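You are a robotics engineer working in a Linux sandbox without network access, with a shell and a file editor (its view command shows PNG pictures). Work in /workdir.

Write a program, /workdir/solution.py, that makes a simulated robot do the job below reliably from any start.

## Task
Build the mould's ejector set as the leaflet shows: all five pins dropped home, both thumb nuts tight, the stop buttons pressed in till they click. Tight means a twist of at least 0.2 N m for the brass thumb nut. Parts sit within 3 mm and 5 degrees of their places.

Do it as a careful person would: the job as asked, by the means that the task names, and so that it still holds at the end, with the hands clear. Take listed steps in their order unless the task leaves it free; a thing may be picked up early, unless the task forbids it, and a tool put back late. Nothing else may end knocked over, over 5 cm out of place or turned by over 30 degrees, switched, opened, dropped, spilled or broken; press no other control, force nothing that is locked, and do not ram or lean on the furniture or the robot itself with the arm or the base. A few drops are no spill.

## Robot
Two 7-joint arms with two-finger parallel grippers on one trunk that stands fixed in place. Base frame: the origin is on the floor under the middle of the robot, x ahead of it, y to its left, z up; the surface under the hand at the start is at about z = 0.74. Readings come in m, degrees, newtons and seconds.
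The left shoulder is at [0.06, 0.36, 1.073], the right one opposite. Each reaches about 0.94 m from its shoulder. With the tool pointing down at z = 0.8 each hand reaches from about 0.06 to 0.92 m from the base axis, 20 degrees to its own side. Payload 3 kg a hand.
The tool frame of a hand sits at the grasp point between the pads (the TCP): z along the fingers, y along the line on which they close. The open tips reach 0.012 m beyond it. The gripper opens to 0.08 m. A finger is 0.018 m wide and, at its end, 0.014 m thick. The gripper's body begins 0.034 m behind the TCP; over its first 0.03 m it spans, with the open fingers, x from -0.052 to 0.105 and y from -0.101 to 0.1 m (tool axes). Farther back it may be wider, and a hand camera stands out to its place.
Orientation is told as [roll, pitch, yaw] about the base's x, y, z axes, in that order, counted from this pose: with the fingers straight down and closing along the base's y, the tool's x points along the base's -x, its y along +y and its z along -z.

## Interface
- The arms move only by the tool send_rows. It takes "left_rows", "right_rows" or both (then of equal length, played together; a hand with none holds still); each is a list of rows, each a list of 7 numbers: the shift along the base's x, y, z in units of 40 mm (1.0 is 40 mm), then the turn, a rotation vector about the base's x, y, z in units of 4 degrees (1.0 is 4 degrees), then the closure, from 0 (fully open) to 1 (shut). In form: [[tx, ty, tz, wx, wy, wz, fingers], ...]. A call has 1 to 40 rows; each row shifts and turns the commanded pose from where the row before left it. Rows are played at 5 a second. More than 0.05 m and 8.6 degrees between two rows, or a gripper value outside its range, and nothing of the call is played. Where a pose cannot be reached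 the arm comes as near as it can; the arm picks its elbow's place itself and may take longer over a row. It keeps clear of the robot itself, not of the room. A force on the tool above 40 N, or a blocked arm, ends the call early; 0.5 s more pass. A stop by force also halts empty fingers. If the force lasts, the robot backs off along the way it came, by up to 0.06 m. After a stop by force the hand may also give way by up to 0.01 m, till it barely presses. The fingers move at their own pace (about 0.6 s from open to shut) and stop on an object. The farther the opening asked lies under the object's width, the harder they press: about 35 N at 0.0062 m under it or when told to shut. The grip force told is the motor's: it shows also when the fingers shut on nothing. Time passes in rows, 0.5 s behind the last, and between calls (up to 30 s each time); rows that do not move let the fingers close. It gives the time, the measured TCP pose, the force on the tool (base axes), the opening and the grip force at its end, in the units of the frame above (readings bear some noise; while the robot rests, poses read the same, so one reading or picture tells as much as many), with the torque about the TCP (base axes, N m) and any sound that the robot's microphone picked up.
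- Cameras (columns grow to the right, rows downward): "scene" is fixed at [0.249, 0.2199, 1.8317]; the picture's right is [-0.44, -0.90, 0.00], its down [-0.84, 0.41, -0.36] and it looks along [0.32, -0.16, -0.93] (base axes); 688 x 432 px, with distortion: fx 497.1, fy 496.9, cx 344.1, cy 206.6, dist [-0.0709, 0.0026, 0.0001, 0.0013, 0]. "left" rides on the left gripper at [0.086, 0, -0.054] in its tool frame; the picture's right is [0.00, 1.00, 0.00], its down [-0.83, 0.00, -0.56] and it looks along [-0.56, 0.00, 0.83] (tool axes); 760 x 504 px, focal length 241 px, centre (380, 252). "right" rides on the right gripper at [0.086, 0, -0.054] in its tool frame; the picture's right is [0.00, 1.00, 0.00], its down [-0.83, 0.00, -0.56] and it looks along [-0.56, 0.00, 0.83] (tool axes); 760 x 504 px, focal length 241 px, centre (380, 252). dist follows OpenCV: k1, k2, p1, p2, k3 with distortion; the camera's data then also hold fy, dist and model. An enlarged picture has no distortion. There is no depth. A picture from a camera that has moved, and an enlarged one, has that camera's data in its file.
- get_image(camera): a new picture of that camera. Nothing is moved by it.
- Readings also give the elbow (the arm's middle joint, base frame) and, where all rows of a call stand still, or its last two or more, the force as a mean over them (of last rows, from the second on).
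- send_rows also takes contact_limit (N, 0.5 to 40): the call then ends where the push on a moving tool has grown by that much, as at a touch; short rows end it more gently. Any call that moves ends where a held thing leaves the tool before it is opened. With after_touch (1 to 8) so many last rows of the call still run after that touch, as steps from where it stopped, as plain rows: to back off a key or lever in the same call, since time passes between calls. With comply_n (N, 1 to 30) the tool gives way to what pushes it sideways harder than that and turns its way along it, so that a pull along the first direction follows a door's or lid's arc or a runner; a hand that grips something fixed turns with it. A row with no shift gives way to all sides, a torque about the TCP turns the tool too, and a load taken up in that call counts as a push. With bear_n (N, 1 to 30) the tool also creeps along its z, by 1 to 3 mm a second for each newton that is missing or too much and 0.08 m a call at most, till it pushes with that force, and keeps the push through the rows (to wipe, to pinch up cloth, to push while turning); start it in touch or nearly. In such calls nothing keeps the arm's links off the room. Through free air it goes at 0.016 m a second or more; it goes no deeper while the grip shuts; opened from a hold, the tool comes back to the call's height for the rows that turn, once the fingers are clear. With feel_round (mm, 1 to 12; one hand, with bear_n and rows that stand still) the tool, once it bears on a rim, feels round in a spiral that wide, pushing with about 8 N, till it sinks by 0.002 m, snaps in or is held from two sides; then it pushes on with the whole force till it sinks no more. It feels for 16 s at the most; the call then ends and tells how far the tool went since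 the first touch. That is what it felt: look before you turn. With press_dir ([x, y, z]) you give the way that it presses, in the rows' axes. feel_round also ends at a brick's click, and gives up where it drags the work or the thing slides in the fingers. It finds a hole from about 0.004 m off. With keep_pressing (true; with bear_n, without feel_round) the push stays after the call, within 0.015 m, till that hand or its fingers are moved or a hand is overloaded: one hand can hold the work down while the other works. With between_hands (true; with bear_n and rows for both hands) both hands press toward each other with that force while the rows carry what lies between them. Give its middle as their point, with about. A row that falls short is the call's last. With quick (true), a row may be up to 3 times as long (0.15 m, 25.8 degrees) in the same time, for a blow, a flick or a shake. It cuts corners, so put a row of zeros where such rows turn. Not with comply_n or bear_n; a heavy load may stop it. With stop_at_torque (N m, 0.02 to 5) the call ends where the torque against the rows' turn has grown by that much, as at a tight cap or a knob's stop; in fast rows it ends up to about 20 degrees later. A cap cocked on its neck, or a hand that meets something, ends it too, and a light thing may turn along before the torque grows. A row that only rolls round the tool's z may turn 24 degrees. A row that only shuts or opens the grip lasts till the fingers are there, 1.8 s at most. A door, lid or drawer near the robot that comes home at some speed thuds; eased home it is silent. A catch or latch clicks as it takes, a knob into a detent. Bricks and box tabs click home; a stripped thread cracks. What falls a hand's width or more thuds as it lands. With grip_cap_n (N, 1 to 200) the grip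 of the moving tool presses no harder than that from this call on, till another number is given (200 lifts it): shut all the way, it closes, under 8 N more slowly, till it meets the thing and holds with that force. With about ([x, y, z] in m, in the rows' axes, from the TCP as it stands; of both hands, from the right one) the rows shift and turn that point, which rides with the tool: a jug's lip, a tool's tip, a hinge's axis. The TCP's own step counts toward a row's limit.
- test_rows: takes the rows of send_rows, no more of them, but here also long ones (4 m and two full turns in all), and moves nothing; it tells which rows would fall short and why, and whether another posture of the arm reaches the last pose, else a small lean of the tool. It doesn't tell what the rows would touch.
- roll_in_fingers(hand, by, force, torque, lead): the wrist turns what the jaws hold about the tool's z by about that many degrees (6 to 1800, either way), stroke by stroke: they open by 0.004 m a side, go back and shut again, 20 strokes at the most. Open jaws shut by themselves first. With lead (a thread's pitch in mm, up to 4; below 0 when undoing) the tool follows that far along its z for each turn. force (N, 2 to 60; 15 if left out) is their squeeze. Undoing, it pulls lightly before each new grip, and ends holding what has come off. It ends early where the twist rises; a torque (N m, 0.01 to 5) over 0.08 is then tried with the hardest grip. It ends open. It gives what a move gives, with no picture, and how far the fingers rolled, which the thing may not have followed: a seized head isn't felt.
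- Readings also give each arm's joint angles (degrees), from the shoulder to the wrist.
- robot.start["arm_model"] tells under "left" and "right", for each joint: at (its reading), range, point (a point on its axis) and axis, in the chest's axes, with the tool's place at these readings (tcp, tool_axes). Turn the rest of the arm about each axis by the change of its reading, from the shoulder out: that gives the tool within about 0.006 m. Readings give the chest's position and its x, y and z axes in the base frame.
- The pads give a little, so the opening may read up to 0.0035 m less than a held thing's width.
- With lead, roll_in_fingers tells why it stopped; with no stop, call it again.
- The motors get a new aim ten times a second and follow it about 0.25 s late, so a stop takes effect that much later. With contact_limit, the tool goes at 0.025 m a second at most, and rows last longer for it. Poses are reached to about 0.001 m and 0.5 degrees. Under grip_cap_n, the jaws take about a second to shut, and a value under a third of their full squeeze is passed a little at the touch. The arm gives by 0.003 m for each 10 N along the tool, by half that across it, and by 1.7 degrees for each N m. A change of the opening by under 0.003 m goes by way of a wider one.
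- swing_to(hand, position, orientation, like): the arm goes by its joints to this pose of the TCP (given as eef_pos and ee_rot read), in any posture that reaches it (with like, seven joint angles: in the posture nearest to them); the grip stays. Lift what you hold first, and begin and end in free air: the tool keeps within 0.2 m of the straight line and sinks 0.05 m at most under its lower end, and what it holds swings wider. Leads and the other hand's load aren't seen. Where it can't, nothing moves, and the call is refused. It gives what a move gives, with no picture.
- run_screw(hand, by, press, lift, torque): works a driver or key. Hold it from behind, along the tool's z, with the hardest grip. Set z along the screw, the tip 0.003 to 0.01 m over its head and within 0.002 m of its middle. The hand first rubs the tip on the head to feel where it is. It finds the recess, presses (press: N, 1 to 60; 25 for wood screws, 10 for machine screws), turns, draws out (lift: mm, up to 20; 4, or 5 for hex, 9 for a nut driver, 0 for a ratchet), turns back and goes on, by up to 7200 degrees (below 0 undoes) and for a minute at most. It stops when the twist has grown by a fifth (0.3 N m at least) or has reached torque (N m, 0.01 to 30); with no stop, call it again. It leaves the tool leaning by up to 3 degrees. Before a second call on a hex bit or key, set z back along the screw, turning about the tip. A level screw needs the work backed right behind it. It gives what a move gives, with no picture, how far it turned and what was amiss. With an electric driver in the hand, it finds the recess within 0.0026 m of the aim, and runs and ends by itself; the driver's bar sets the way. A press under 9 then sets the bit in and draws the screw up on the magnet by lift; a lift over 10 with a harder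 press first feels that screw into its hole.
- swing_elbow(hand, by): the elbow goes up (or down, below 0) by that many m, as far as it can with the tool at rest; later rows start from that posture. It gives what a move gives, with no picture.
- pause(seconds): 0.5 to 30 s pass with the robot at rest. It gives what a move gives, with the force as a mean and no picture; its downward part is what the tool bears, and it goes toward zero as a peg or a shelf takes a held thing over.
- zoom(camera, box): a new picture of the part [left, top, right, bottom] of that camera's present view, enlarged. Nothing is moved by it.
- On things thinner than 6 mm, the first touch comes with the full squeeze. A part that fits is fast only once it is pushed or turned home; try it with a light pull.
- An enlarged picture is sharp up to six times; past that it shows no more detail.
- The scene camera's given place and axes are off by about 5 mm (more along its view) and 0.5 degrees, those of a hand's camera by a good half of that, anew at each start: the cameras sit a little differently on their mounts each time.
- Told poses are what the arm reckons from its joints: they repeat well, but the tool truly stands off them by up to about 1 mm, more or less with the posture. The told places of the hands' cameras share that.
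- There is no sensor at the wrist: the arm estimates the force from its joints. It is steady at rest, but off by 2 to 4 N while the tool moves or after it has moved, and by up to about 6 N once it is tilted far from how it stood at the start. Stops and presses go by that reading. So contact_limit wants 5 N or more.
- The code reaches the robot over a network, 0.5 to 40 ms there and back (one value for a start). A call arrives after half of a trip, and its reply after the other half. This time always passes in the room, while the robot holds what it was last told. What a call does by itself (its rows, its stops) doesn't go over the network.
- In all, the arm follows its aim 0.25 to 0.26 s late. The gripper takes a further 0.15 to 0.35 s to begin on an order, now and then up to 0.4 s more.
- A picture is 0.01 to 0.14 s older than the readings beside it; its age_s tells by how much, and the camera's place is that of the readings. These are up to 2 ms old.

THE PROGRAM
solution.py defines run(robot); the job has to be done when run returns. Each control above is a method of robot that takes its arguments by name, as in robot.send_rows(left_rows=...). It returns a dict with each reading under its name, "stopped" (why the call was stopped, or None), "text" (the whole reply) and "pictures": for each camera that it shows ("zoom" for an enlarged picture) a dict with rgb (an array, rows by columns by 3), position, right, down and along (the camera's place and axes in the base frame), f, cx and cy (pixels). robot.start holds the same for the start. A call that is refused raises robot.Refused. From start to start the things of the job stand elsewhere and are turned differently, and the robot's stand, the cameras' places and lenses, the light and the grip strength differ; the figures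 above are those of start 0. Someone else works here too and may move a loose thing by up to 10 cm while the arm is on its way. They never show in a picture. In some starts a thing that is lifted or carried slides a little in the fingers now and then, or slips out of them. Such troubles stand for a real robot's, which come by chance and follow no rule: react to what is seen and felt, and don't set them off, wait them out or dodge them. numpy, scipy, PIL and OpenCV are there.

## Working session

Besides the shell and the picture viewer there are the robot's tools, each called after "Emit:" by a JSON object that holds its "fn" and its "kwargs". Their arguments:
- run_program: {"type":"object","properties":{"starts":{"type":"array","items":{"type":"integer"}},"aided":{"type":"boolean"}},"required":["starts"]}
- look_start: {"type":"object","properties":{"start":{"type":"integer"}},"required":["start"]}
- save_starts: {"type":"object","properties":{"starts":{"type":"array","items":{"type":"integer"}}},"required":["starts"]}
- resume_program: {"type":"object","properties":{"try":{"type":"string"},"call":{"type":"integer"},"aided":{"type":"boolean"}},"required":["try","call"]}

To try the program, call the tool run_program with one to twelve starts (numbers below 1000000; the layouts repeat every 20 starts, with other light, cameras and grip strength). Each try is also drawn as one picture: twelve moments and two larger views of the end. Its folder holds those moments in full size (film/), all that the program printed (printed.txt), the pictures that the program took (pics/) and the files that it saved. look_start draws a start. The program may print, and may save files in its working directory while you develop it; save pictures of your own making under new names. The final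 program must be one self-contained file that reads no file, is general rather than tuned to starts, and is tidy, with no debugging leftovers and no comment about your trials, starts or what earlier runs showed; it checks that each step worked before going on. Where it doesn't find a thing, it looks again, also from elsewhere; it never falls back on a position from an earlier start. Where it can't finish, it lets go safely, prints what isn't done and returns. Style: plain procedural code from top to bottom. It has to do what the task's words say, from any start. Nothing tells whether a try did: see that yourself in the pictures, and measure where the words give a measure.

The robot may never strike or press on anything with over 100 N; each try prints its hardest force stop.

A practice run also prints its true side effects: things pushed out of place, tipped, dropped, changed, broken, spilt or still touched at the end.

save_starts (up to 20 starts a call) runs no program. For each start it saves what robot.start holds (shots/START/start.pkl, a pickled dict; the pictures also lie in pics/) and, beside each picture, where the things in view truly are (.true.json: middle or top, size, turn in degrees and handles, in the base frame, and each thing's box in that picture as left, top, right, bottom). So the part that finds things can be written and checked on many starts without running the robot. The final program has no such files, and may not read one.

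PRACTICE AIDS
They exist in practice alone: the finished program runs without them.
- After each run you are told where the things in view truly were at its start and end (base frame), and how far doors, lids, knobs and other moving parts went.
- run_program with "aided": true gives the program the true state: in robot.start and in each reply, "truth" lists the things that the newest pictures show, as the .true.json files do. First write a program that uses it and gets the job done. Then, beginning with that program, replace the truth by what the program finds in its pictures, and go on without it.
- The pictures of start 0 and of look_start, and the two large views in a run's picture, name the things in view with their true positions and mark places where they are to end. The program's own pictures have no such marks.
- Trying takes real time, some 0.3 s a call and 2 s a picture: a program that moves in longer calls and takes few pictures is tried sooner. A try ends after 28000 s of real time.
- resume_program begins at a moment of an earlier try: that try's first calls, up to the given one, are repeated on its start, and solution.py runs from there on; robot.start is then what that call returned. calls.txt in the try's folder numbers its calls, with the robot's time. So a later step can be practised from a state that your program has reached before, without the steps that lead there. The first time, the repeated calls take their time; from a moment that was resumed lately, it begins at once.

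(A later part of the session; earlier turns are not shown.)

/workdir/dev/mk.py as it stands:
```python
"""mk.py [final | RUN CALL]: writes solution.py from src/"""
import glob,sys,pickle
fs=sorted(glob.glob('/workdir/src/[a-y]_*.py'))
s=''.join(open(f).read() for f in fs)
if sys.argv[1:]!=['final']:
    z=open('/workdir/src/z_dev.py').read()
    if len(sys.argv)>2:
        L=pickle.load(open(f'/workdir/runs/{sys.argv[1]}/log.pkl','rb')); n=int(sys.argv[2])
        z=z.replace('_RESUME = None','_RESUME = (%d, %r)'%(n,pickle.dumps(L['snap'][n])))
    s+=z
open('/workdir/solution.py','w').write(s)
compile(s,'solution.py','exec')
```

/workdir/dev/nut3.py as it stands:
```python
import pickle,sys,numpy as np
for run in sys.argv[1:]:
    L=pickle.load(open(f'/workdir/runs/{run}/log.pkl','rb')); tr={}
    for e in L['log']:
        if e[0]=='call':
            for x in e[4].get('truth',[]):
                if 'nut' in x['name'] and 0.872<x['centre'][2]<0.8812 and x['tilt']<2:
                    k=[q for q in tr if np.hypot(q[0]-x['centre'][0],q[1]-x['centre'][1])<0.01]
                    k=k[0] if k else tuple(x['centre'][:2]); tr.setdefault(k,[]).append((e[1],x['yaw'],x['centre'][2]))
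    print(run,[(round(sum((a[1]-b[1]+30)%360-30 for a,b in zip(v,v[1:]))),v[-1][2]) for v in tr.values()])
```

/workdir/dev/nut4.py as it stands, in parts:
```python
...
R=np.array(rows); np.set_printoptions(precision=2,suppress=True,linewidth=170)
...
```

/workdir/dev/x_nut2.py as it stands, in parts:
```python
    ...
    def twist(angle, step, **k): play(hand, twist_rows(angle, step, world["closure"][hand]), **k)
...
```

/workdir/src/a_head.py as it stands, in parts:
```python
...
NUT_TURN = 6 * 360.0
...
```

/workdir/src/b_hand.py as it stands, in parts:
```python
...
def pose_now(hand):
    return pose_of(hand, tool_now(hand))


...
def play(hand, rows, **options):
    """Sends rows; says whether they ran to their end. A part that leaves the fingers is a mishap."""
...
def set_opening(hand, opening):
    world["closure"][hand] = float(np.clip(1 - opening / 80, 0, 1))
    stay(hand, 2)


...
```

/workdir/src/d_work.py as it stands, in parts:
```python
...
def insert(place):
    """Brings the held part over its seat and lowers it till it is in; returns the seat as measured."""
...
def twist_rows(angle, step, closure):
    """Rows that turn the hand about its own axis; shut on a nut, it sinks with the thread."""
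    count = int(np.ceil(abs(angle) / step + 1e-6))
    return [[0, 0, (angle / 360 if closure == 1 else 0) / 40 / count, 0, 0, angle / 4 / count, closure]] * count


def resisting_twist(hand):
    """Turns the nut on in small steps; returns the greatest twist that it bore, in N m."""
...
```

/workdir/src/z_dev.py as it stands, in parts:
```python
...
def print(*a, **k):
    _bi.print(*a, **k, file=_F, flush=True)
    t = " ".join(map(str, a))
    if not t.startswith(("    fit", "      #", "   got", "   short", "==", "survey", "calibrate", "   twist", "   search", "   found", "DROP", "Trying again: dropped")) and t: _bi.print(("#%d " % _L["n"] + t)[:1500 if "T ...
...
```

```bash
cd /workdir && for s in 76 82 96; do grep "twist" runs/046_start$s/detail.txt | grep -v "check\|twist run\|#[0-9]* send" | sed 's/   twist//; s/ None//; s/#[0-9]* //; s/ w [0-9.]*//' | cut -c1-52 > /tmp/n$s.txt; done; paste /tmp/n76.txt /tmp/n82.txt /tmp/n96.txt | expand -t 54
```

```text
 first hand -41.7 nut 44.0 T -0.04 g 20.7              first hand -51.0 nut 55.0 T -0.01 g 21.3              first hand -44.6 nut 47.0 T -0.05 g 44.4
 cap 5 hand 222.0 nut 2140.0 T 0.03 g 5.5              cap 5 hand 211.9 nut 2141.0 T 0.16 g 5.7              cap 5 hand 218.8 nut 2140.0 T -0.1 g 5.1
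   step hand 215.9 nut 2146.0 T 0.0 g 5.4                step hand 206.3 nut 2147.0 T 0.14 g 5.8               step hand 213.0 nut 2146.0 T -0.04 g 5.5
   step hand 210.0 nut 2152.0 T 0.05 g 6.0               step hand 200.2 nut 2153.0 T 0.24 g 6.1               step hand 207.2 nut 2152.0 T 0.0 g 5.5
   step hand 204.1 nut 2158.0 T 0.12 g 5.6               step hand 194.0 nut 2159.0 T 0.14 g 5.8               step hand 201.1 nut 2157.0 T 0.0 g 5.8
   step hand 198.0 nut 2162.0 T 0.22 g 6.4               step hand 188.2 nut 2162.0 T -0.07 g 6.1              step hand 194.9 nut 2158.0 T 0.0 g 6.0
   step hand 192.0 nut 2162.0 T 0.1 g 4.4                step hand 182.1 nut 2162.0 T -0.02 g 4.2              step hand 189.0 nut 2158.0 T -0.01 g 6.2
   step hand 186.2 nut 2162.0 T -0.09 g 3.8              step hand 176.2 nut 2162.0 T -0.07 g 3.8              step hand 182.9 nut 2158.0 T -0.01 g 4.6
   step hand 180.1 nut 2162.0 T -0.15 g 3.2              step hand 170.1 nut 2162.0 T -0.13 g 3.8              step hand 177.0 nut 2158.0 T -0.02 g 3.5
   step hand 174.2 nut 2162.0 T -0.13 g 3.1              step hand 164.2 nut 2162.0 T -0.04 g 3.9              step hand 170.8 nut 2159.0 T -0.07 g 5.3
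 cap 8 hand 221.6 nut 2162.0 T -0.12 g 8.2             cap 8 hand 212.7 nut 2162.0 T 0.13 g 7.9              cap 8 hand 218.8 nut 2159.0 T -0.01 g 9.4
   step hand 215.6 nut 2162.0 T -0.06 g 8.0              step hand 206.7 nut 2162.0 T 0.23 g 8.1               step hand 212.7 nut 2159.0 T -0.1 g 8.8
   step hand 209.6 nut 2162.0 T -0.12 g 7.7              step hand 200.6 nut 2162.0 T 0.31 g 7.0               step hand 206.8 nut 2159.0 T -0.05 g 7.3
   step hand 203.7 nut 2162.0 T -0.19 g 6.6              step hand 195.0 nut 2164.0 T 0.37 g 6.4               step hand 201.0 nut 2164.0 T -0.03 g 7.6
   step hand 197.8 nut 2164.0 T -0.03 g 7.6              step hand 188.6 nut 2166.0 T 0.34 g 7.3               step hand 195.2 nut 2165.0 T 0.01 g 8.7
 cap 12 hand 221.9 nut 2164.0 T 0.06 g 10.5            cap 12 hand 212.2 nut 2166.0 T 0.05 g 10.7            cap 12 hand 218.8 nut 2165.0 T -0.15 g 11.8
   step hand 216.3 nut 2164.0 T -0.02 g 10.9             step hand 206.6 nut 2166.0 T 0.15 g 10.5              step hand 212.9 nut 2165.0 T -0.17 g 12.3
   step hand 210.0 nut 2164.0 T -0.11 g 10.6             step hand 200.5 nut 2166.0 T 0.13 g 12.3              step hand 207.1 nut 2165.0 T -0.12 g 11.3
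   step hand 203.9 nut 2164.0 T -0.12 g 11.9             step hand 194.3 nut 2166.0 T 0.17 g 11.2              step hand 200.9 nut 2165.0 T -0.06 g 9.5
   step hand 198.3 nut 2167.0 T 0.04 g 11.5              step hand 188.6 nut 2170.0 T 0.27 g 11.1              step hand 194.8 nut 2167.0 T 0.01 g 10.4
 cap 16 hand 221.8 nut 2167.0 T 0.03 g 14.2            cap 16 hand 212.8 nut 2170.0 T 0.04 g 14.5            cap 16 hand 218.9 nut 2167.0 T -0.05 g 13.3
   step hand 216.1 nut 2168.0 T -0.04 g 14.8             step hand 206.8 nut 2171.0 T 0.26 g 15.0              step hand 213.2 nut 2168.0 T -0.04 g 13.0
   step hand 210.1 nut 2168.0 T -0.04 g 14.8             step hand 200.8 nut 2171.0 T 0.18 g 14.7              step hand 207.0 nut 2168.0 T -0.07 g 13.2
   step hand 203.9 nut 2168.0 T 0.01 g 14.4              step hand 194.7 nut 2171.0 T 0.09 g 14.4              step hand 200.9 nut 2168.0 T -0.14 g 13.3
   step hand 197.9 nut 2168.0 T 0.24 g 13.8              step hand 189.0 nut 2171.0 T 0.26 g 13.3              step hand 195.5 nut 2170.0 T 0.01 g 12.8
 cap 22 hand 222.0 nut 2168.0 T -0.07 g 20.9           cap 22 hand 212.5 nut 2171.0 T 0.01 g 21.3            cap 22 hand 219.0 nut 2170.0 T -0.1 g 20.8
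   step hand 216.0 nut 2173.0 T 0.15 g 21.2              step hand 206.8 nut 2174.0 T 0.31 g 21.3              step hand 213.4 nut 2171.0 T 0.02 g 22.0
   step hand 210.1 nut 2173.0 T 0.11 g 21.7              step hand 200.6 nut 2174.0 T 0.29 g 21.2              step hand 207.2 nut 2172.0 T 0.01 g 21.9
   step hand 204.1 nut 2173.0 T 0.13 g 20.8              step hand 194.5 nut 2174.0 T 0.16 g 20.9              step hand 201.1 nut 2172.0 T -0.09 g 21.4
   step hand 197.8 nut 2173.0 T -0.02 g 20.1             step hand 188.4 nut 2174.0 T 0.1 g 21.2               step hand 195.4 nut 2172.0 T -0.07 g 20.3
 cap 30 hand 221.7 nut 2173.0 T -0.05 g 20.4           cap 30 hand 212.1 nut 2174.0 T 0.18 g 20.6            cap 30 hand 219.1 nut 2172.0 T 0.01 g 28.1
   step hand 216.3 nut 2177.0 T 0.27 g 20.8              step hand 206.8 nut 2177.0 T 0.22 g 21.1              step hand 213.2 nut 2177.0 T 0.07 g 28.6
   step hand 210.1 nut 2178.0 T 0.23 g 20.8              step hand 200.6 nut 2177.0 T 0.15 g 20.6              step hand 207.3 nut 2177.0 T -0.08 g 26.4
   step hand 204.0 nut 2178.0 T 0.14 g 20.5              step hand 194.7 nut 2178.0 T 0.24 g 20.7              step hand 201.2 nut 2178.0 T -0.01 g 26.5
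   step hand 197.7 nut 2178.0 T 0.1 g 20.9               step hand 188.5 nut 2178.0 T 0.05 g 20.8              step hand 195.2 nut 2178.0 T -0.16 g 25.8
 cap 200 hand 221.9 nut 2178.0 T -0.03 g 21.2          cap 200 hand 212.4 nut 2178.0 T 0.25 g 21.1           cap 200 hand 219.0 nut 2178.0 T 0.03 g 43.3
   step hand 216.4 nut 2178.0 T 0.0 g 21.3               step hand 206.9 nut 2180.0 T 0.31 g 20.6              step hand 213.5 nut 2181.0 T 0.31 g 44.7
   step hand 210.3 nut 2179.0 T 0.06 g 21.0              step hand 200.6 nut 2180.0 T 0.16 g 21.1              step hand 207.5 nut 2186.0 T 0.39 g 43.5
   step hand 204.2 nut 2179.0 T 0.14 g 20.9              step hand 194.6 nut 2180.0 T 0.09 g 21.1              step hand 201.6 nut 2190.0 T 0.38 g 44.1
   step hand 198.2 nut 2179.0 T 0.17 g 20.9              step hand 188.6 nut 2180.0 T 0.1 g 20.8               step hand 195.5 nut 2192.0 T 0.4 g 44.0
 slow hand -41.9 nut 2181.0 T -0.01 g 20.9             slow hand -51.3 nut 2183.0 T 0.2 g 20.7               slow hand -44.0 nut 2195.0 T 0.3 g 43.6
 slow hand -42.1 nut 2183.0 T 0.06 g 21.1              slow hand -51.9 nut 2186.0 T 0.18 g 21.1              slow hand -44.3 nut 2198.0 T 0.26 g 43.8
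 slow hand -41.7 nut 2185.0 T -0.01 g 21.0             slow hand -51.4 nut 2188.0 T 0.15 g 21.6              slow hand -45.0 nut 2200.0 T 0.26 g 43.6
 slow hand -41.9 nut 2186.0 T 0.21 g 21.2              slow hand -51.5 nut 2189.0 T 0.25 g 20.8              slow hand -44.5 nut 2203.0 T 0.05 g 43.9
 slow hand -42.0 nut 2188.0 T 0.12 g 20.9              slow hand -51.3 nut 2191.0 T 0.28 g 21.2              slow hand -45.1 nut 2205.0 T 0.01 g 43.2
 first hand -44.8 nut 77.0 T 0.0 g 20.7                first hand -53.6 nut 97.0 T 0.22 g 20.5               first hand -41.9 nut 74.0 T -0.09 g 43.8
 seat hand 168.6 nut 2172.0 T 0.02 g 20.8              seat hand 160.3 nut 2175.0 T 0.23 g 21.2              seat hand 172.1 nut 2188.0 T 0.25 g 44.4
 slip 23 hand -45.6 nut 2187.0 T 0.2 g 20.9            slip 23 hand -54.2 nut 2187.0 T 0.18 g 20.6           slip 23 hand -41.5 nut 2198.0 T 0.46 g 43.9
 slip 23 hand -45.2 nut 2187.0 T -0.14 g 20.8          slip 23 hand -54.4 nut 2188.0 T 0.18 g 21.0           slip 23 hand -41.4 nut 2198.0 T 0.54 g 43.7
 slip 23 hand -45.2 nut 2188.0 T 0.08 g 20.8           slip 23 hand -54.6 nut 2190.0 T 0.01 g 20.8           slip 23 hand -41.8 nut 2199.0 T 0.47 g 44.0
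 slip 23 hand -45.0 nut 2189.0 T 0.05 g 21.1           slip 23 hand -54.4 nut 2191.0 T 0.08 g 21.1           slip 23 hand -41.3 nut 2200.0 T 0.44 g 44.2
 slip 8 hand -44.7 nut 2190.0 T 0.11 g 20.8            slip 8 hand -54.0 nut 2192.0 T 0.02 g 21.2            slip 8 hand -41.6 nut 2201.0 T 0.31 g 43.9
 slip 8 hand -45.4 nut 2190.0 T 0.18 g 21.4            slip 8 hand -53.8 nut 2192.0 T 0.24 g 20.7            slip 8 hand -41.8 nut 2203.0 T 0.23 g 44.3
 slip 8 hand -45.1 nut 2191.0 T -0.01 g 21.1           slip 8 hand -53.5 nut 2193.0 T 0.03 g 20.8            slip 8 hand -41.9 nut 2204.0 T 0.1 g 44.4
 slip 8 hand -45.0 nut 2191.0 T 0.12 g 21.3            slip 8 hand -53.3 nut 2194.0 T 0.2 g 21.0             slip 8 hand -41.9 nut 2205.0 T 0.09 g 43.8
 slip 23 hand -45.5 nut 2192.0 T 0.18 g 21.3           slip 23 hand -54.1 nut 2194.0 T 0.32 g 21.0           slip 23 hand -42.3 nut 2205.0 T 0.2 g 44.7
 slip 23 hand -45.1 nut 2193.0 T 0.04 g 20.8           slip 23 hand -54.1 nut 2194.0 T 0.1 g 20.7            slip 23 hand -42.0 nut 2206.0 T 0.11 g 43.9
 slip 4 hand -44.5 nut 2194.0 T 0.06 g 21.1            slip 4 hand -53.6 nut 2196.0 T 0.25 g 20.3            slip 4 hand -42.4 nut 2208.0 T -0.04 g 44.0
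 slip 4 hand -45.0 nut 2195.0 T 0.26 g 21.0            slip 4 hand -53.4 nut 2197.0 T 0.16 g 20.9            slip 4 hand -42.0 nut 2210.0 T 0.02 g 44.0
 slip 2 hand -44.2 nut 2196.0 T 0.17 g 21.4            slip 2 hand -52.9 nut 2198.0 T 0.34 g 21.0            slip 2 hand -41.2 nut 2212.0 T 0.17 g 44.3
```

```bash
cd /workdir && python3 - <<'E'
import glob,re,collections
c=collections.Counter(); 
for f in sorted(glob.glob('runs/03[5-9]_*/detail.txt')+glob.glob('runs/04[0-5]_*/detail.txt')):
    cur=[]
    for l in open(f):
        m=re.match(r'   twist (-?[0-9.]+)$',l.rstrip())
        if m: cur.append(float(m[1]))
        elif l.startswith('==') and cur:
            c[len(cur)]+=1
            if len(cur)>1: print(f[5:-11],cur)
            cur=[]
print(c)
E
```

```text
045_start103 [0.19, 0.46]
045_start105 [0.15, 0.33]
Counter({1: 22, 2: 2})
```

```bash
cd /workdir && cat >> dev/nut4.py <<'E'
mx=R[:,2:14].max(1)
for lo,hi in ((15,25),(25,30),(30,35),(35,40),(40,60)):
    m=(R[:,0]>=lo)&(R[:,0]<hi); print(lo,hi,np.sort(mx[m]).round(2))
print([(round(R[i,0]),round(mx[i],2),round(mx[i+1],2)) for i in range(len(R)-1) if mx[i]<0.2])
E
python3 dev/nut4.py 'runs/03[0-9]_*' 'runs/04[0-5]*' | tail -12
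```

```text
35 40 32 g 36.9 base -0.03 [0.19 0.16 0.18 0.18 0.21 0.24 0.23 0.24 0.25 0.27 0.23 0.23] late 0.241 +- 0.018 
    dy [-2.95 -3.02 -3.02 -2.94 -2.66 -3.   -3.   -2.95 -2.99 -2.98 -2.95 -2.98 -3.08 -2.96 -3.02 -3.  ]
40 60 33 g 42.0 base -0.01 [0.19 0.19 0.18 0.24 0.24 0.25 0.25 0.27 0.28 0.26 0.26 0.26] late 0.264 +- 0.017 
    dy [-2.94 -3.01 -3.05 -3.02 -2.56 -3.03 -2.92 -2.98 -3.02 -2.96 -3.   -2.97 -2.98 -3.03 -2.99 -2.95]
15 25 [0.22 0.22 0.23 0.24 0.25 0.27 0.27 0.28 0.3  0.31 0.31 0.32 0.32 0.33 0.34 0.38 0.4  0.41 0.42 0.43 0.44]
25 30 [0.16 0.2  0.2  0.2  0.21 0.23 0.23 0.24 0.24 0.26 0.26 0.27 0.29 0.3  0.3  0.31 0.32 0.32 0.32 0.32 0.32 0.32 0.34 0.34 0.35 0.35 0.36 0.36 0.36 0.36 0.36 0.36 0.36
 0.37 0.37 0.38 0.38 0.38 0.4  0.4  0.4  0.41 0.41 0.42 0.42 0.42 0.43 0.45 0.46 0.48 0.49 0.49 0.5 ]
30 35 [0.16 0.18 0.22 0.22 0.23 0.26 0.28 0.29 0.3  0.31 0.31 0.32 0.32 0.34 0.34 0.34 0.34 0.34 0.35 0.35 0.35 0.36 0.36 0.36 0.38 0.38 0.38 0.39 0.41 0.41 0.41 0.42 0.42
 0.43 0.43 0.44 0.45 0.46 0.47 0.48 0.49 0.51 0.54 0.55 0.56]
35 40 [0.15 0.28 0.28 0.3  0.3  0.32 0.32 0.32 0.32 0.33 0.33 0.35 0.36 0.37 0.38 0.38 0.39 0.41 0.42 0.42 0.43 0.43 0.44 0.46 0.46 0.48 0.48 0.49 0.52 0.54 0.58 0.64]
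40 60 [0.19 0.3  0.3  0.31 0.31 0.32 0.36 0.36 0.37 0.39 0.39 0.41 0.41 0.42 0.43 0.45 0.45 0.46 0.46 0.47 0.47 0.48 0.48 0.48 0.48 0.48 0.5  0.53 0.56 0.57 0.6  0.61 0.62]
[(30, np.float64(0.18), np.float64(0.38)), (27, np.float64(0.2), np.float64(0.32)), (33, np.float64(0.16), np.float64(0.29)), (27, np.float64(0.16), np.float64(0.4)), (42, np.float64(0.19), np.float64(0.46)), (35, np.float64(0.15), np.float64(0.33))]
```

```bash
cd /workdir && cp -r src src_v7 && python3 - <<'E'
import sys; sys.path.insert(0,'dev'); from ed import sub
sub('D','''    """Runs the nut that the hand holds on its stud down, stroke by stroke, and turns it tight."""
''','''    """Runs the nut that the hand holds on its stud down, gives it two firm strokes more and tries its twist."""
''')
sub('D','''    turned, due = 0.0, False
''','''    turned, firm = 0.0, 0
''')
sub('D','''twist_rows(-turned, 12, 1), stop_at_torque=0.4)''','''twist_rows(-turned, 12, 1), stop_at_torque=0.6)''')
sub('D','''        tight = due and resisting_twist(hand) >= 0.2
        set_opening(hand, 0)
''','''        tight = firm >= 2 and resisting_twist(hand) >= 0.2
        set_opening(hand, 0)
''')
sub('D','''        left = pose_now(hand)[3] - low
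        if tight:
            play(hand, twist_rows(-left, 8, 1))
            return
        play(hand, twist_rows(-(left if due else min(left, NUT_TURN + 25 - turned)), 23, 1), stop_at_torque=0.4)
        turned += high - pose_now(hand)[3]
        due = turned > NUT_TURN
''','''        if tight:
            return
        firm += turned > NUT_TURN
        play(hand, twist_rows(low - pose_now(hand)[3], 23, 1), stop_at_torque=0.6)
        turned += high - pose_now(hand)[3]
''')
E
sed -n '/^def tighten/,/^def clicked/p' src/d_work.py; python3 dev/mk.py
```

```text
def tighten(hand, goal):
    """Runs the nut that the hand holds on its stud down, gives it two firm strokes more and tries its twist."""
    world["held"] = None
    low, high = sweep(hand, apply(goal, (0, 0, 22)))
    turned, firm = 0.0, 0
    if abs(pose_now(hand)[4]) > 3:
        let_go(hand, 36)
        travel(hand, np.array([*apply(goal, (0, 0, 45)), high, 0, 0]))
    elif pose_now(hand)[3] > low + 20:
        turned = pose_now(hand)[3] - low
        play(hand, twist_rows(-turned, 12, 1), stop_at_torque=0.6)
    while turned < 2 * NUT_TURN:
        world["closure"][hand] = closure = 1 - 36 / 80
        play(hand, [[0] * 6 + [closure]] * 2 + twist_rows(high - pose_now(hand)[3], 23, closure))
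        start = np.array([*apply(goal, (0, 0, 16 + max(NUT_TURN - turned, 0) / 360)), high, 0, 0])
        if abs(pose_now(hand) - start).max() > 1.2:
            glide(hand, start, step=8)
            settle(hand, start, within=0.6)
        tight = firm >= 2 and resisting_twist(hand) >= 0.2
        set_opening(hand, 0)
        if opening_now(hand) < 15:
            world["lost_at"] = goal[:3, 3]
            let_go(hand, 36)
            raise Mishap("the nut is not on its stud")
        if tight:
            return
        firm += turned > NUT_TURN
        play(hand, twist_rows(low - pose_now(hand)[3], 23, 1), stop_at_torque=0.6)
        turned += high - pose_now(hand)[3]
    raise Trouble("the nut does not come tight")


def clicked():
```

```bash
cd /workdir && python3 - <<'E'
import sys; sys.path.insert(0,'dev'); from ed import sub
sub('D','''        turned += high - pose_now(hand)[3]
    raise''','''        turned += max(high - pose_now(hand)[3], 12)
    raise''')
E
python3 dev/mk.py
```

```text
(no output)
```

Emit:
{"fn": "run_program", "kwargs": {"starts": [76,82,80,96], "aided": true}}

```text
start 76: the program ran to its end; ended at 727 s after 474 calls; force stops 0; side effects: none; picture: runs/047_start76/film.png
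truly, at the start (base frame, m): mould core plate middle [0.527, 0.086, 0.803], turned -98.0 degrees; ejector pin middle [0.654, -0.084, 0.79], turned -87.0 degrees; ejector pin middle [0.657, -0.134, 0.79], turned -87.0 degrees; ejector pin middle [0.659, -0.184, 0.79], turned -87.0 degrees; ejector pin middle [0.662, -0.234, 0.79], turned -87.0 degrees; bronze sprue pin middle [0.605, -0.101, 0.79], turned -87.0 degrees; die spring middle [0.495, -0.078, 0.755], turned 112.0 degrees; spacer rail middle [0.45, 0.552, 0.771], turned 118.0 degrees; die spring middle [0.62, -0.342, 0.755], turned -50.0 degrees; spacer rail middle [0.848, 0.366, 0.771], turned -7.0 degrees; red retainer plate middle [0.509, 0.265, 0.757], turned 4.0 degrees; green back plate middle [0.593, 0.386, 0.746], turned -13.0 degrees; brass thumb nut middle [0.763, -0.01, 0.747], turned -46.0 degrees; black stop button middle [0.608, -0.166, 0.78], turned -87.0 degrees; brass thumb nut middle [0.458, -0.164, 0.747], turned 38.0 degrees; black stop button middle [0.611, -0.221, 0.78], turned -87.0 degrees
truly, at the end (base frame, m): mould core plate middle [0.527, 0.086, 0.803], turned -98.0 degrees; ejector pin middle [0.538, 0.045, 0.811], turned -3.0 degrees; ejector pin middle [0.549, 0.124, 0.811], turned -82.0 degrees; ejector pin middle [0.505, 0.049, 0.811], turned -22.0 degrees; ejector pin middle [0.515, 0.128, 0.811], turned 56.0 degrees; bronze sprue pin middle [0.526, 0.086, 0.811], turned -133.0 degrees; die spring middle [0.537, 0.156, 0.828], turned 122.0 degrees; spacer rail middle [0.581, 0.079, 0.844], turned 82.0 degrees; die spring middle [0.518, 0.017, 0.828], turned -54.0 degrees; spacer rail middle [0.472, 0.093, 0.844], turned -98.0 degrees; red retainer plate middle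 [0.527, 0.087, 0.86], turned 82.0 degrees; green back plate middle [0.527, 0.087, 0.861], turned -98.0 degrees; brass thumb nut middle [0.53, 0.114, 0.874], turned -46.0 degrees; black stop button middle [0.501, 0.017, 0.867], turned -78.0 degrees; brass thumb nut middle [0.523, 0.06, 0.874], turned 13.0 degrees; black stop button middle [0.553, 0.157, 0.867], turned -88.0 degrees
#474 calls 474 cpu 43 built 15

start 82: the program ran to its end; ended at 718 s after 466 calls; force stops 0; side effects: none; picture: runs/047_start82/film.png
truly, at the start (base frame, m): mould core plate middle [0.626, 0.026, 0.803], turned 4.0 degrees; ejector pin middle [0.698, -0.183, 0.79], turned -85.0 degrees; ejector pin middle [0.702, -0.233, 0.79], turned -85.0 degrees; ejector pin middle [0.706, -0.283, 0.79], turned -85.0 degrees; ejector pin middle [0.71, -0.333, 0.79], turned -85.0 degrees; bronze sprue pin middle [0.649, -0.202, 0.79], turned -85.0 degrees; die spring middle [0.527, -0.46, 0.755], turned 27.0 degrees; spacer rail middle [0.608, 0.485, 0.771], turned 42.0 degrees; die spring middle [0.516, -0.256, 0.755], turned -138.0 degrees; spacer rail middle [0.626, 0.267, 0.771], turned 128.0 degrees; red retainer plate middle [0.561, 0.157, 0.757], turned -2.0 degrees; green back plate middle [0.398, 0.211, 0.746], turned -114.0 degrees; brass thumb nut middle [0.534, -0.108, 0.747], turned -173.0 degrees; black stop button middle [0.654, -0.267, 0.78], turned -85.0 degrees; brass thumb nut middle [0.434, -0.13, 0.747], turned 1.0 degrees; black stop button middle [0.659, -0.322, 0.78], turned -85.0 degrees
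truly, at the end (base frame, m): mould core plate middle [0.626, 0.026, 0.803], turned 4.0 degrees; ejector pin middle [0.585, 0.04, 0.811], turned -11.0 degrees; ejector pin middle [0.587, 0.007, 0.811], turned 21.0 degrees; ejector pin middle [0.667, 0.012, 0.811], turned -100.0 degrees; bronze sprue pin middle [0.626, 0.026, 0.811], turned -128.0 degrees; spacer rail middle [0.63, -0.029, 0.844], turned 3.0 degrees; die spring middle [0.555, 0.022, 0.828], turned -128.0 degrees; spacer rail middle [0.622, 0.081, 0.844], turned -177.0 degrees; red retainer plate middle [0.626, 0.026, 0.86], turned 4.0 degrees; green back plate middle [0.626, 0.026, 0.861], turned -176.0 degrees; brass thumb nut middle [0.653, 0.028, 0.874], turned 157.0 degrees; black stop button middle [0.552, 0.038, 0.867], turned -127.0 degrees; brass thumb nut middle [0.599, 0.024, 0.874], turned -23.0 degrees; black stop button middle [0.7, 0.014, 0.867], turned -87.0 degrees
#466 calls 466 cpu 40 built 15

start 80: the program ran to its end; ended at 731 s after 496 calls; force stops 0; side effects: none; picture: runs/047_start80/film.png
truly, at the start (base frame, m): mould core plate middle [0.511, 0.082, 0.803], turned 122.0 degrees; ejector pin middle [0.566, -0.092, 0.79], turned -81.0 degrees; ejector pin middle [0.573, -0.142, 0.79], turned -81.0 degrees; ejector pin middle [0.581, -0.191, 0.79], turned -81.0 degrees; ejector pin middle [0.588, -0.241, 0.79], turned -81.0 degrees; bronze sprue pin middle [0.518, -0.115, 0.79], turned -81.0 degrees; die spring middle [0.683, -0.048, 0.755], turned 61.0 degrees; spacer rail middle [0.503, 0.483, 0.771], turned -62.0 degrees; die spring middle [0.703, -0.101, 0.755], turned -18.0 degrees; spacer rail middle [0.715, 0.192, 0.771],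 turned -27.0 degrees; red retainer plate middle [0.498, 0.258, 0.757], turned -8.0 degrees; green back plate middle [0.682, 0.388, 0.746], turned 94.0 degrees; brass thumb nut middle [0.724, 0.082, 0.747], turned -55.0 degrees; black stop button middle [0.528, -0.179, 0.78], turned -81.0 degrees; brass thumb nut middle [0.666, -0.326, 0.747], turned -84.0 degrees; black stop button middle [0.536, -0.233, 0.78], turned -81.0 degrees
truly, at the end (base frame, m): mould core plate middle [0.511, 0.082, 0.803], turned 122.0 degrees; ejector pin middle [0.519, 0.039, 0.811], turned 13.0 degrees; ejector pin middle [0.547, 0.058, 0.811], turned -39.0 degrees; ejector pin middle [0.504, 0.125, 0.811], turned -73.0 degrees; ejector pin middle [0.476, 0.107, 0.811], turned -133.0 degrees; bronze sprue pin middle [0.511, 0.082, 0.811], turned 20.0 degrees; die spring middle [0.474, 0.142, 0.828], turned 74.0 degrees; spacer rail middle [0.465, 0.053, 0.844], turned -58.0 degrees; die spring middle [0.549, 0.023, 0.828], turned -17.0 degrees; spacer rail middle [0.558, 0.111, 0.844], turned -58.0 degrees; red retainer plate middle [0.511, 0.083, 0.86], turned -58.0 degrees; green back plate middle [0.511, 0.083, 0.861], turned 122.0 degrees; brass thumb nut middle [0.497, 0.106, 0.874], turned -136.0 degrees; black stop button middle [0.536, 0.012, 0.867], turned -28.0 degrees; brass thumb nut middle [0.526, 0.06, 0.874], turned -109.0 degrees; black stop button middle [0.486, 0.154, 0.867], turned -78.0 degrees
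#56 Trying again: the spring is not where it was
#58 Trying again: the spring is not where it was
#496 calls 496 cpu 43 built 15

start 96: the program ran to its end; ended at 728 s after 470 calls; force stops 0; side effects: none; picture: runs/047_start96/film.png
truly, at the start (base frame, m): mould core plate middle [0.527, 0.086, 0.803], turned -98.0 degrees; ejector pin middle [0.654, -0.084, 0.79], turned -87.0 degrees; ejector pin middle [0.657, -0.134, 0.79], turned -87.0 degrees; ejector pin middle [0.659, -0.184, 0.79], turned -87.0 degrees; ejector pin middle [0.662, -0.234, 0.79], turned -87.0 degrees; bronze sprue pin middle [0.605, -0.101, 0.79], turned -87.0 degrees; die spring middle [0.495, -0.078, 0.755], turned 112.0 degrees; spacer rail middle [0.45, 0.552, 0.771], turned 118.0 degrees; die spring middle [0.62, -0.342, 0.755], turned -50.0 degrees; spacer rail middle [0.848, 0.366, 0.771], turned -7.0 degrees; red retainer plate middle [0.509, 0.265, 0.757], turned 4.0 degrees; green back plate middle [0.593, 0.386, 0.746], turned -13.0 degrees; brass thumb nut middle [0.763, -0.01, 0.747], turned -46.0 degrees; black stop button middle [0.608, -0.166, 0.78], turned -87.0 degrees; brass thumb nut middle [0.458, -0.164, 0.747], turned 38.0 degrees; black stop button middle [0.611, -0.221, 0.78], turned -87.0 degrees
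truly, at the end (base frame, m): mould core plate middle [0.527, 0.086, 0.803], turned -98.0 degrees; ejector pin middle [0.539, 0.045, 0.811], turned -18.0 degrees; ejector pin middle [0.549, 0.124, 0.811], turned -55.0 degrees; ejector pin middle [0.505, 0.049, 0.811], turned -25.0 degrees; ejector pin middle [0.516, 0.128, 0.811], turned 23.0 degrees; bronze sprue pin middle [0.527, 0.086, 0.811], turned -18.0 degrees; die spring middle [0.537, 0.156, 0.828], turned 118.0 degrees; spacer rail middle [0.581, 0.079, 0.844], turned 82.0 degrees; die spring middle [0.518, 0.017, 0.828], turned -58.0 degrees; spacer rail middle [0.473, 0.094, 0.844], turned -98.0 degrees; red retainer plate middle [0.527, 0.086, 0.86], turned 82.0 degrees; green back plate middle [0.527, 0.086, 0.861], turned -98.0 degrees; brass thumb nut middle [0.531, 0.113, 0.874], turned -73.0 degrees; black stop button middle [0.501, 0.016, 0.867], turned -78.0 degrees; brass thumb nut middle [0.524, 0.06, 0.874], turned 3.0 degrees; black stop button middle [0.554, 0.156, 0.867], turned -88.0 degrees
#470 calls 470 cpu 38 built 15
```

```bash
cd /workdir && python3 dev/nut3.py 047_start76 047_start82 047_start80 047_start96; grep -h "^   twist [0-9-]" runs/047_*/detail.txt | tr '\n' ' '; grep -h "torque\|twist" runs/047_*/detail.txt | grep send_rows | head
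```

```text
047_start76 [(2188, 0.874), (2193, 0.874)]
047_start82 [(2188, 0.874), (2193, 0.874)]
047_start80 [(2188, 0.874), (2192, 0.874)]
047_start96 [(2198, 0.874), (2219, 0.874)]
   twist 0.31    twist 0.45    twist 0.36    twist 0.13    twist 0.25    twist 0.36    twist 0.52    twist 0.53    twist 0.47 
```

```bash
cd /workdir && grep -c "crack" runs/04[67]_*/detail.txt; sed -n 275,415p src/d_work.py
```

```text
runs/046_start76/detail.txt:0
runs/046_start82/detail.txt:0
runs/046_start96/detail.txt:0
runs/047_start76/detail.txt:0
runs/047_start80/detail.txt:0
runs/047_start82/detail.txt:0
runs/047_start96/detail.txt:0
            if cost < np.inf:
                cost = max(cost, pose_cost(hand, frame(*9 * line) @ tool, points, beside)) + turn % 180 / 3
            for far in range(18, room, 25):
                if cost < np.inf and distance(pose[:3, 3] + far * line, origin) < LEEWAY.get(kind, np.inf):
                    cost = max(cost, pose_cost(hand, frame(*(far + 5) * line) @ tool, points, ahead)) + 1
                    found.append(dict(cost=cost, kind=kind, pose=pose, hand=hand, tool=tool, opening=opening,
                                      line=line, far=far))
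    best = {(tuple(push["line"]), push["far"]): push for push in sorted(found, key=lambda push: -push["cost"])}
    return [push for push in best.values() if push["cost"] < np.inf]


def spacing(pose):
    return sum(min(distance(pose[:, 3], other[:, 3]), 250) for name in FIXTURES for other in loose(name))


def push_to_make_room(kind, pose, goal):
    """The best push, of a part or of a fixture that hems it in, after which it can be taken or has more room."""
    things = [(name, other) for name in FIXTURES for other in loose(name) if distance(other[:, 3], pose[:, 3]) < 280]
    if kind not in ROUND and around(kind, pose)[:, 2].min() < TABLE + 3:
        things.append((kind, pose))
    options, before = [], spacing(pose)
    for name, other in things:
        for push in pushes(name, other):
            after = frame(*push["far"] * push["line"]) @ other
            part = after if name == kind else pose
            move(name, other, after)
            gain = spacing(part) - before
            way = way_for(kind, part, goal)
            move(name, after, other)
            if way or gain > 12:
                left = 1000 - 5 * gain if way is None else way["cost"] + 40 * way["detours"]
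                options.append((push["cost"] + left + 30 * (name in FIXTURES), push))
    if not options:
        raise Trouble("there is no room to take the %s" % kind)
    return min(options, key=lambda option: option[0])[1]


# ---------------------------------------------------------------- taking a part

def inspect(kind, pose, way):
    """Looks down on a part and what stands round it; returns its exact pose."""
    point = np.r_[middle_of(kind, pose)[:2], summit(kind, pose)]
    hand = way["hand"] if way else hand_for(point)
    world["closure"][hand] = 1 - HANDLING[kind]["wide"] / 80
    view = look_down(hand, point, max(TABLE + 215, point[2] + 110), way["yaw"] if way else None)
    if view is None:
        world["failed"].append((hand, tool_now(hand)))
        forget(kind, pose)
        world["lost_at"] = point
        raise Mishap("the %s hand found no place to look at the %s from" % (hand, kind))
    slot = slot_under(kind, pose)
    notice(view)
    if slot:
        rack = refine(view, "rack", world["things"]["rack"][0], 6)
        if rack is not None:
            world["things"]["rack"] = [rack]
        pose = in_slot(kind, slot)
    return confirm(view, kind, pose, 8 if not slot else 4 if kind in PINS else 2)


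def centred(grip, kind):
    """A part's pose in the tool's frame once the pads have pushed it to the middle and squared it."""
    across = grip[1, :3]
    across = across * ((1, 1, 0) if kind in ROUND and abs(across[2]) < 0.7 else abs(across) == abs(across).max())
    square = np.eye(4)
    square[:3, :3] = Rotation.from_rotvec(np.cross(grip[:3, :3] @ across, (0, 1, 0))).as_matrix()
    middle = middle_of(kind, grip)
    return frame(middle[0], 0, middle[2]) @ square @ frame(*-middle) @ grip


def take(way):
    """Grips a part as planned and lifts it."""
    hand, kind, pose = way["hand"], way["kind"], way["pose"]
    blocks, top = obstacles(but=[(kind, pose)]), summit(kind, pose)
    pose = first_in_reach(hand, twins(kind, pose), way["tool"], way["wide"], blocks)
    world["closure"][hand] = 1 - way["wide"] / 80
    travel(hand, raised(pose_of(hand, pose @ way["tool"]), top + 30))
    view = look(hand, around(kind, pose, 10))
    if unhidden(view["at"], [*middle_of(kind, pose)[:2], top], blocks).all():
        pose = confirm(view, kind, way["pose"], 3) @ inverse(way["pose"]) @ pose
    target, world["doubted"] = pose_of(hand, pose @ way["tool"]), np.zeros(3)
    glide(hand, raised(target, top + 18))
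    settle(hand, raised(target, top + 18), within=0.6)
    touched = not glide(hand, target, step=5, contact_limit=8)
    if pose_now(hand)[2] < target[2] + 2.5:
        if touched:
            glide(hand, raised(pose_now(hand), pose_now(hand)[2] + 1))
        set_opening(hand, 0)
    if not way["least"] < opening_now(hand) < way["width"] + 2:
        world["failed"].append((hand, tool_of(target)))
        set_opening(hand, way["wide"])
        glide(hand, raised(pose_now(hand), top + 40))
        raise Mishap("the fingers did not get hold of the %s" % kind)
    forget(kind, way["pose"])
    world["held"] = dict(way, pose=pose, grip=centred(inverse(tool_now(hand)) @ pose, kind))
    glide(hand, raised(pose_now(hand), pose_now(hand)[2] + (48 if kind in PINS else 25)), step=12)


def shove(push):
    """Slides a thing along the table as planned."""
    hand, kind, line = push["hand"], push["kind"], np.r_[push["line"], 0, 0, 0]
    first_in_reach(hand, [np.eye(4)], push["tool"], push["opening"], obstacles())
    start = pose_of(hand, push["tool"])
    world["closure"][hand] = 1 - push["opening"] / 80
    travel(hand, raised(start, summit(kind, push["pose"]) + 30))
    end = start + (push["far"] + 5) * line
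    beside = glide(hand, start, step=3, contact_limit=8)
    if not (beside and glide(hand, start + 15 * line, step=2) and glide(hand, end, step=4)):
        world["failed"].append((hand, push["tool"]))
    if beside:
        moved = max((pose_now(hand) - start) @ line - 5, 0)
        move(kind, push["pose"], frame(*moved * push["line"]) @ push["pose"])
        world["pushed_from"].setdefault(kind, push["pose"])
        glide(hand, pose_now(hand) - min(moved + 5, 15) * line, step=4)
    glide(hand, raised(pose_now(hand), start[2] + 100), step=12)
    if kind == "core":
        locate_set(hand)


def fetch(kind, goal):
    """Finds a part of this kind and takes it; says whether it holds it for the set, or had to move something first."""
    if winding(world["busy"]) > 50:
        park(world["busy"])
    if len(loose(kind)) < wanted(kind):
        search(kind)
    if not loose(kind):
        raise Trouble("no %s is to be seen" % kind)
    options = [(way_for(kind, pose, goal), pose) for pose in loose(kind)]
    options.sort(key=lambda option: np.inf if option[0] is None else option[0]["cost"])
    del options[wanted(kind):]
    if kind == "rail":  # a rail in the set could shut the other one in
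        options.sort(key=lambda option: (not shut_in(option[1], STEPS[:-2]), not shut_in(option[1], STEPS)))
    pose = inspect(kind, options[0][1], options[0][0])
    way = way_for(kind, pose, goal) or way_to_make_room(kind, pose, goal)
    if way is None:
        shove(push_to_make_room(kind, pose, goal))
        return False
    take(way)
    if way["goals"]:
        set_down(way["goals"])
    return not way["goals"]
```

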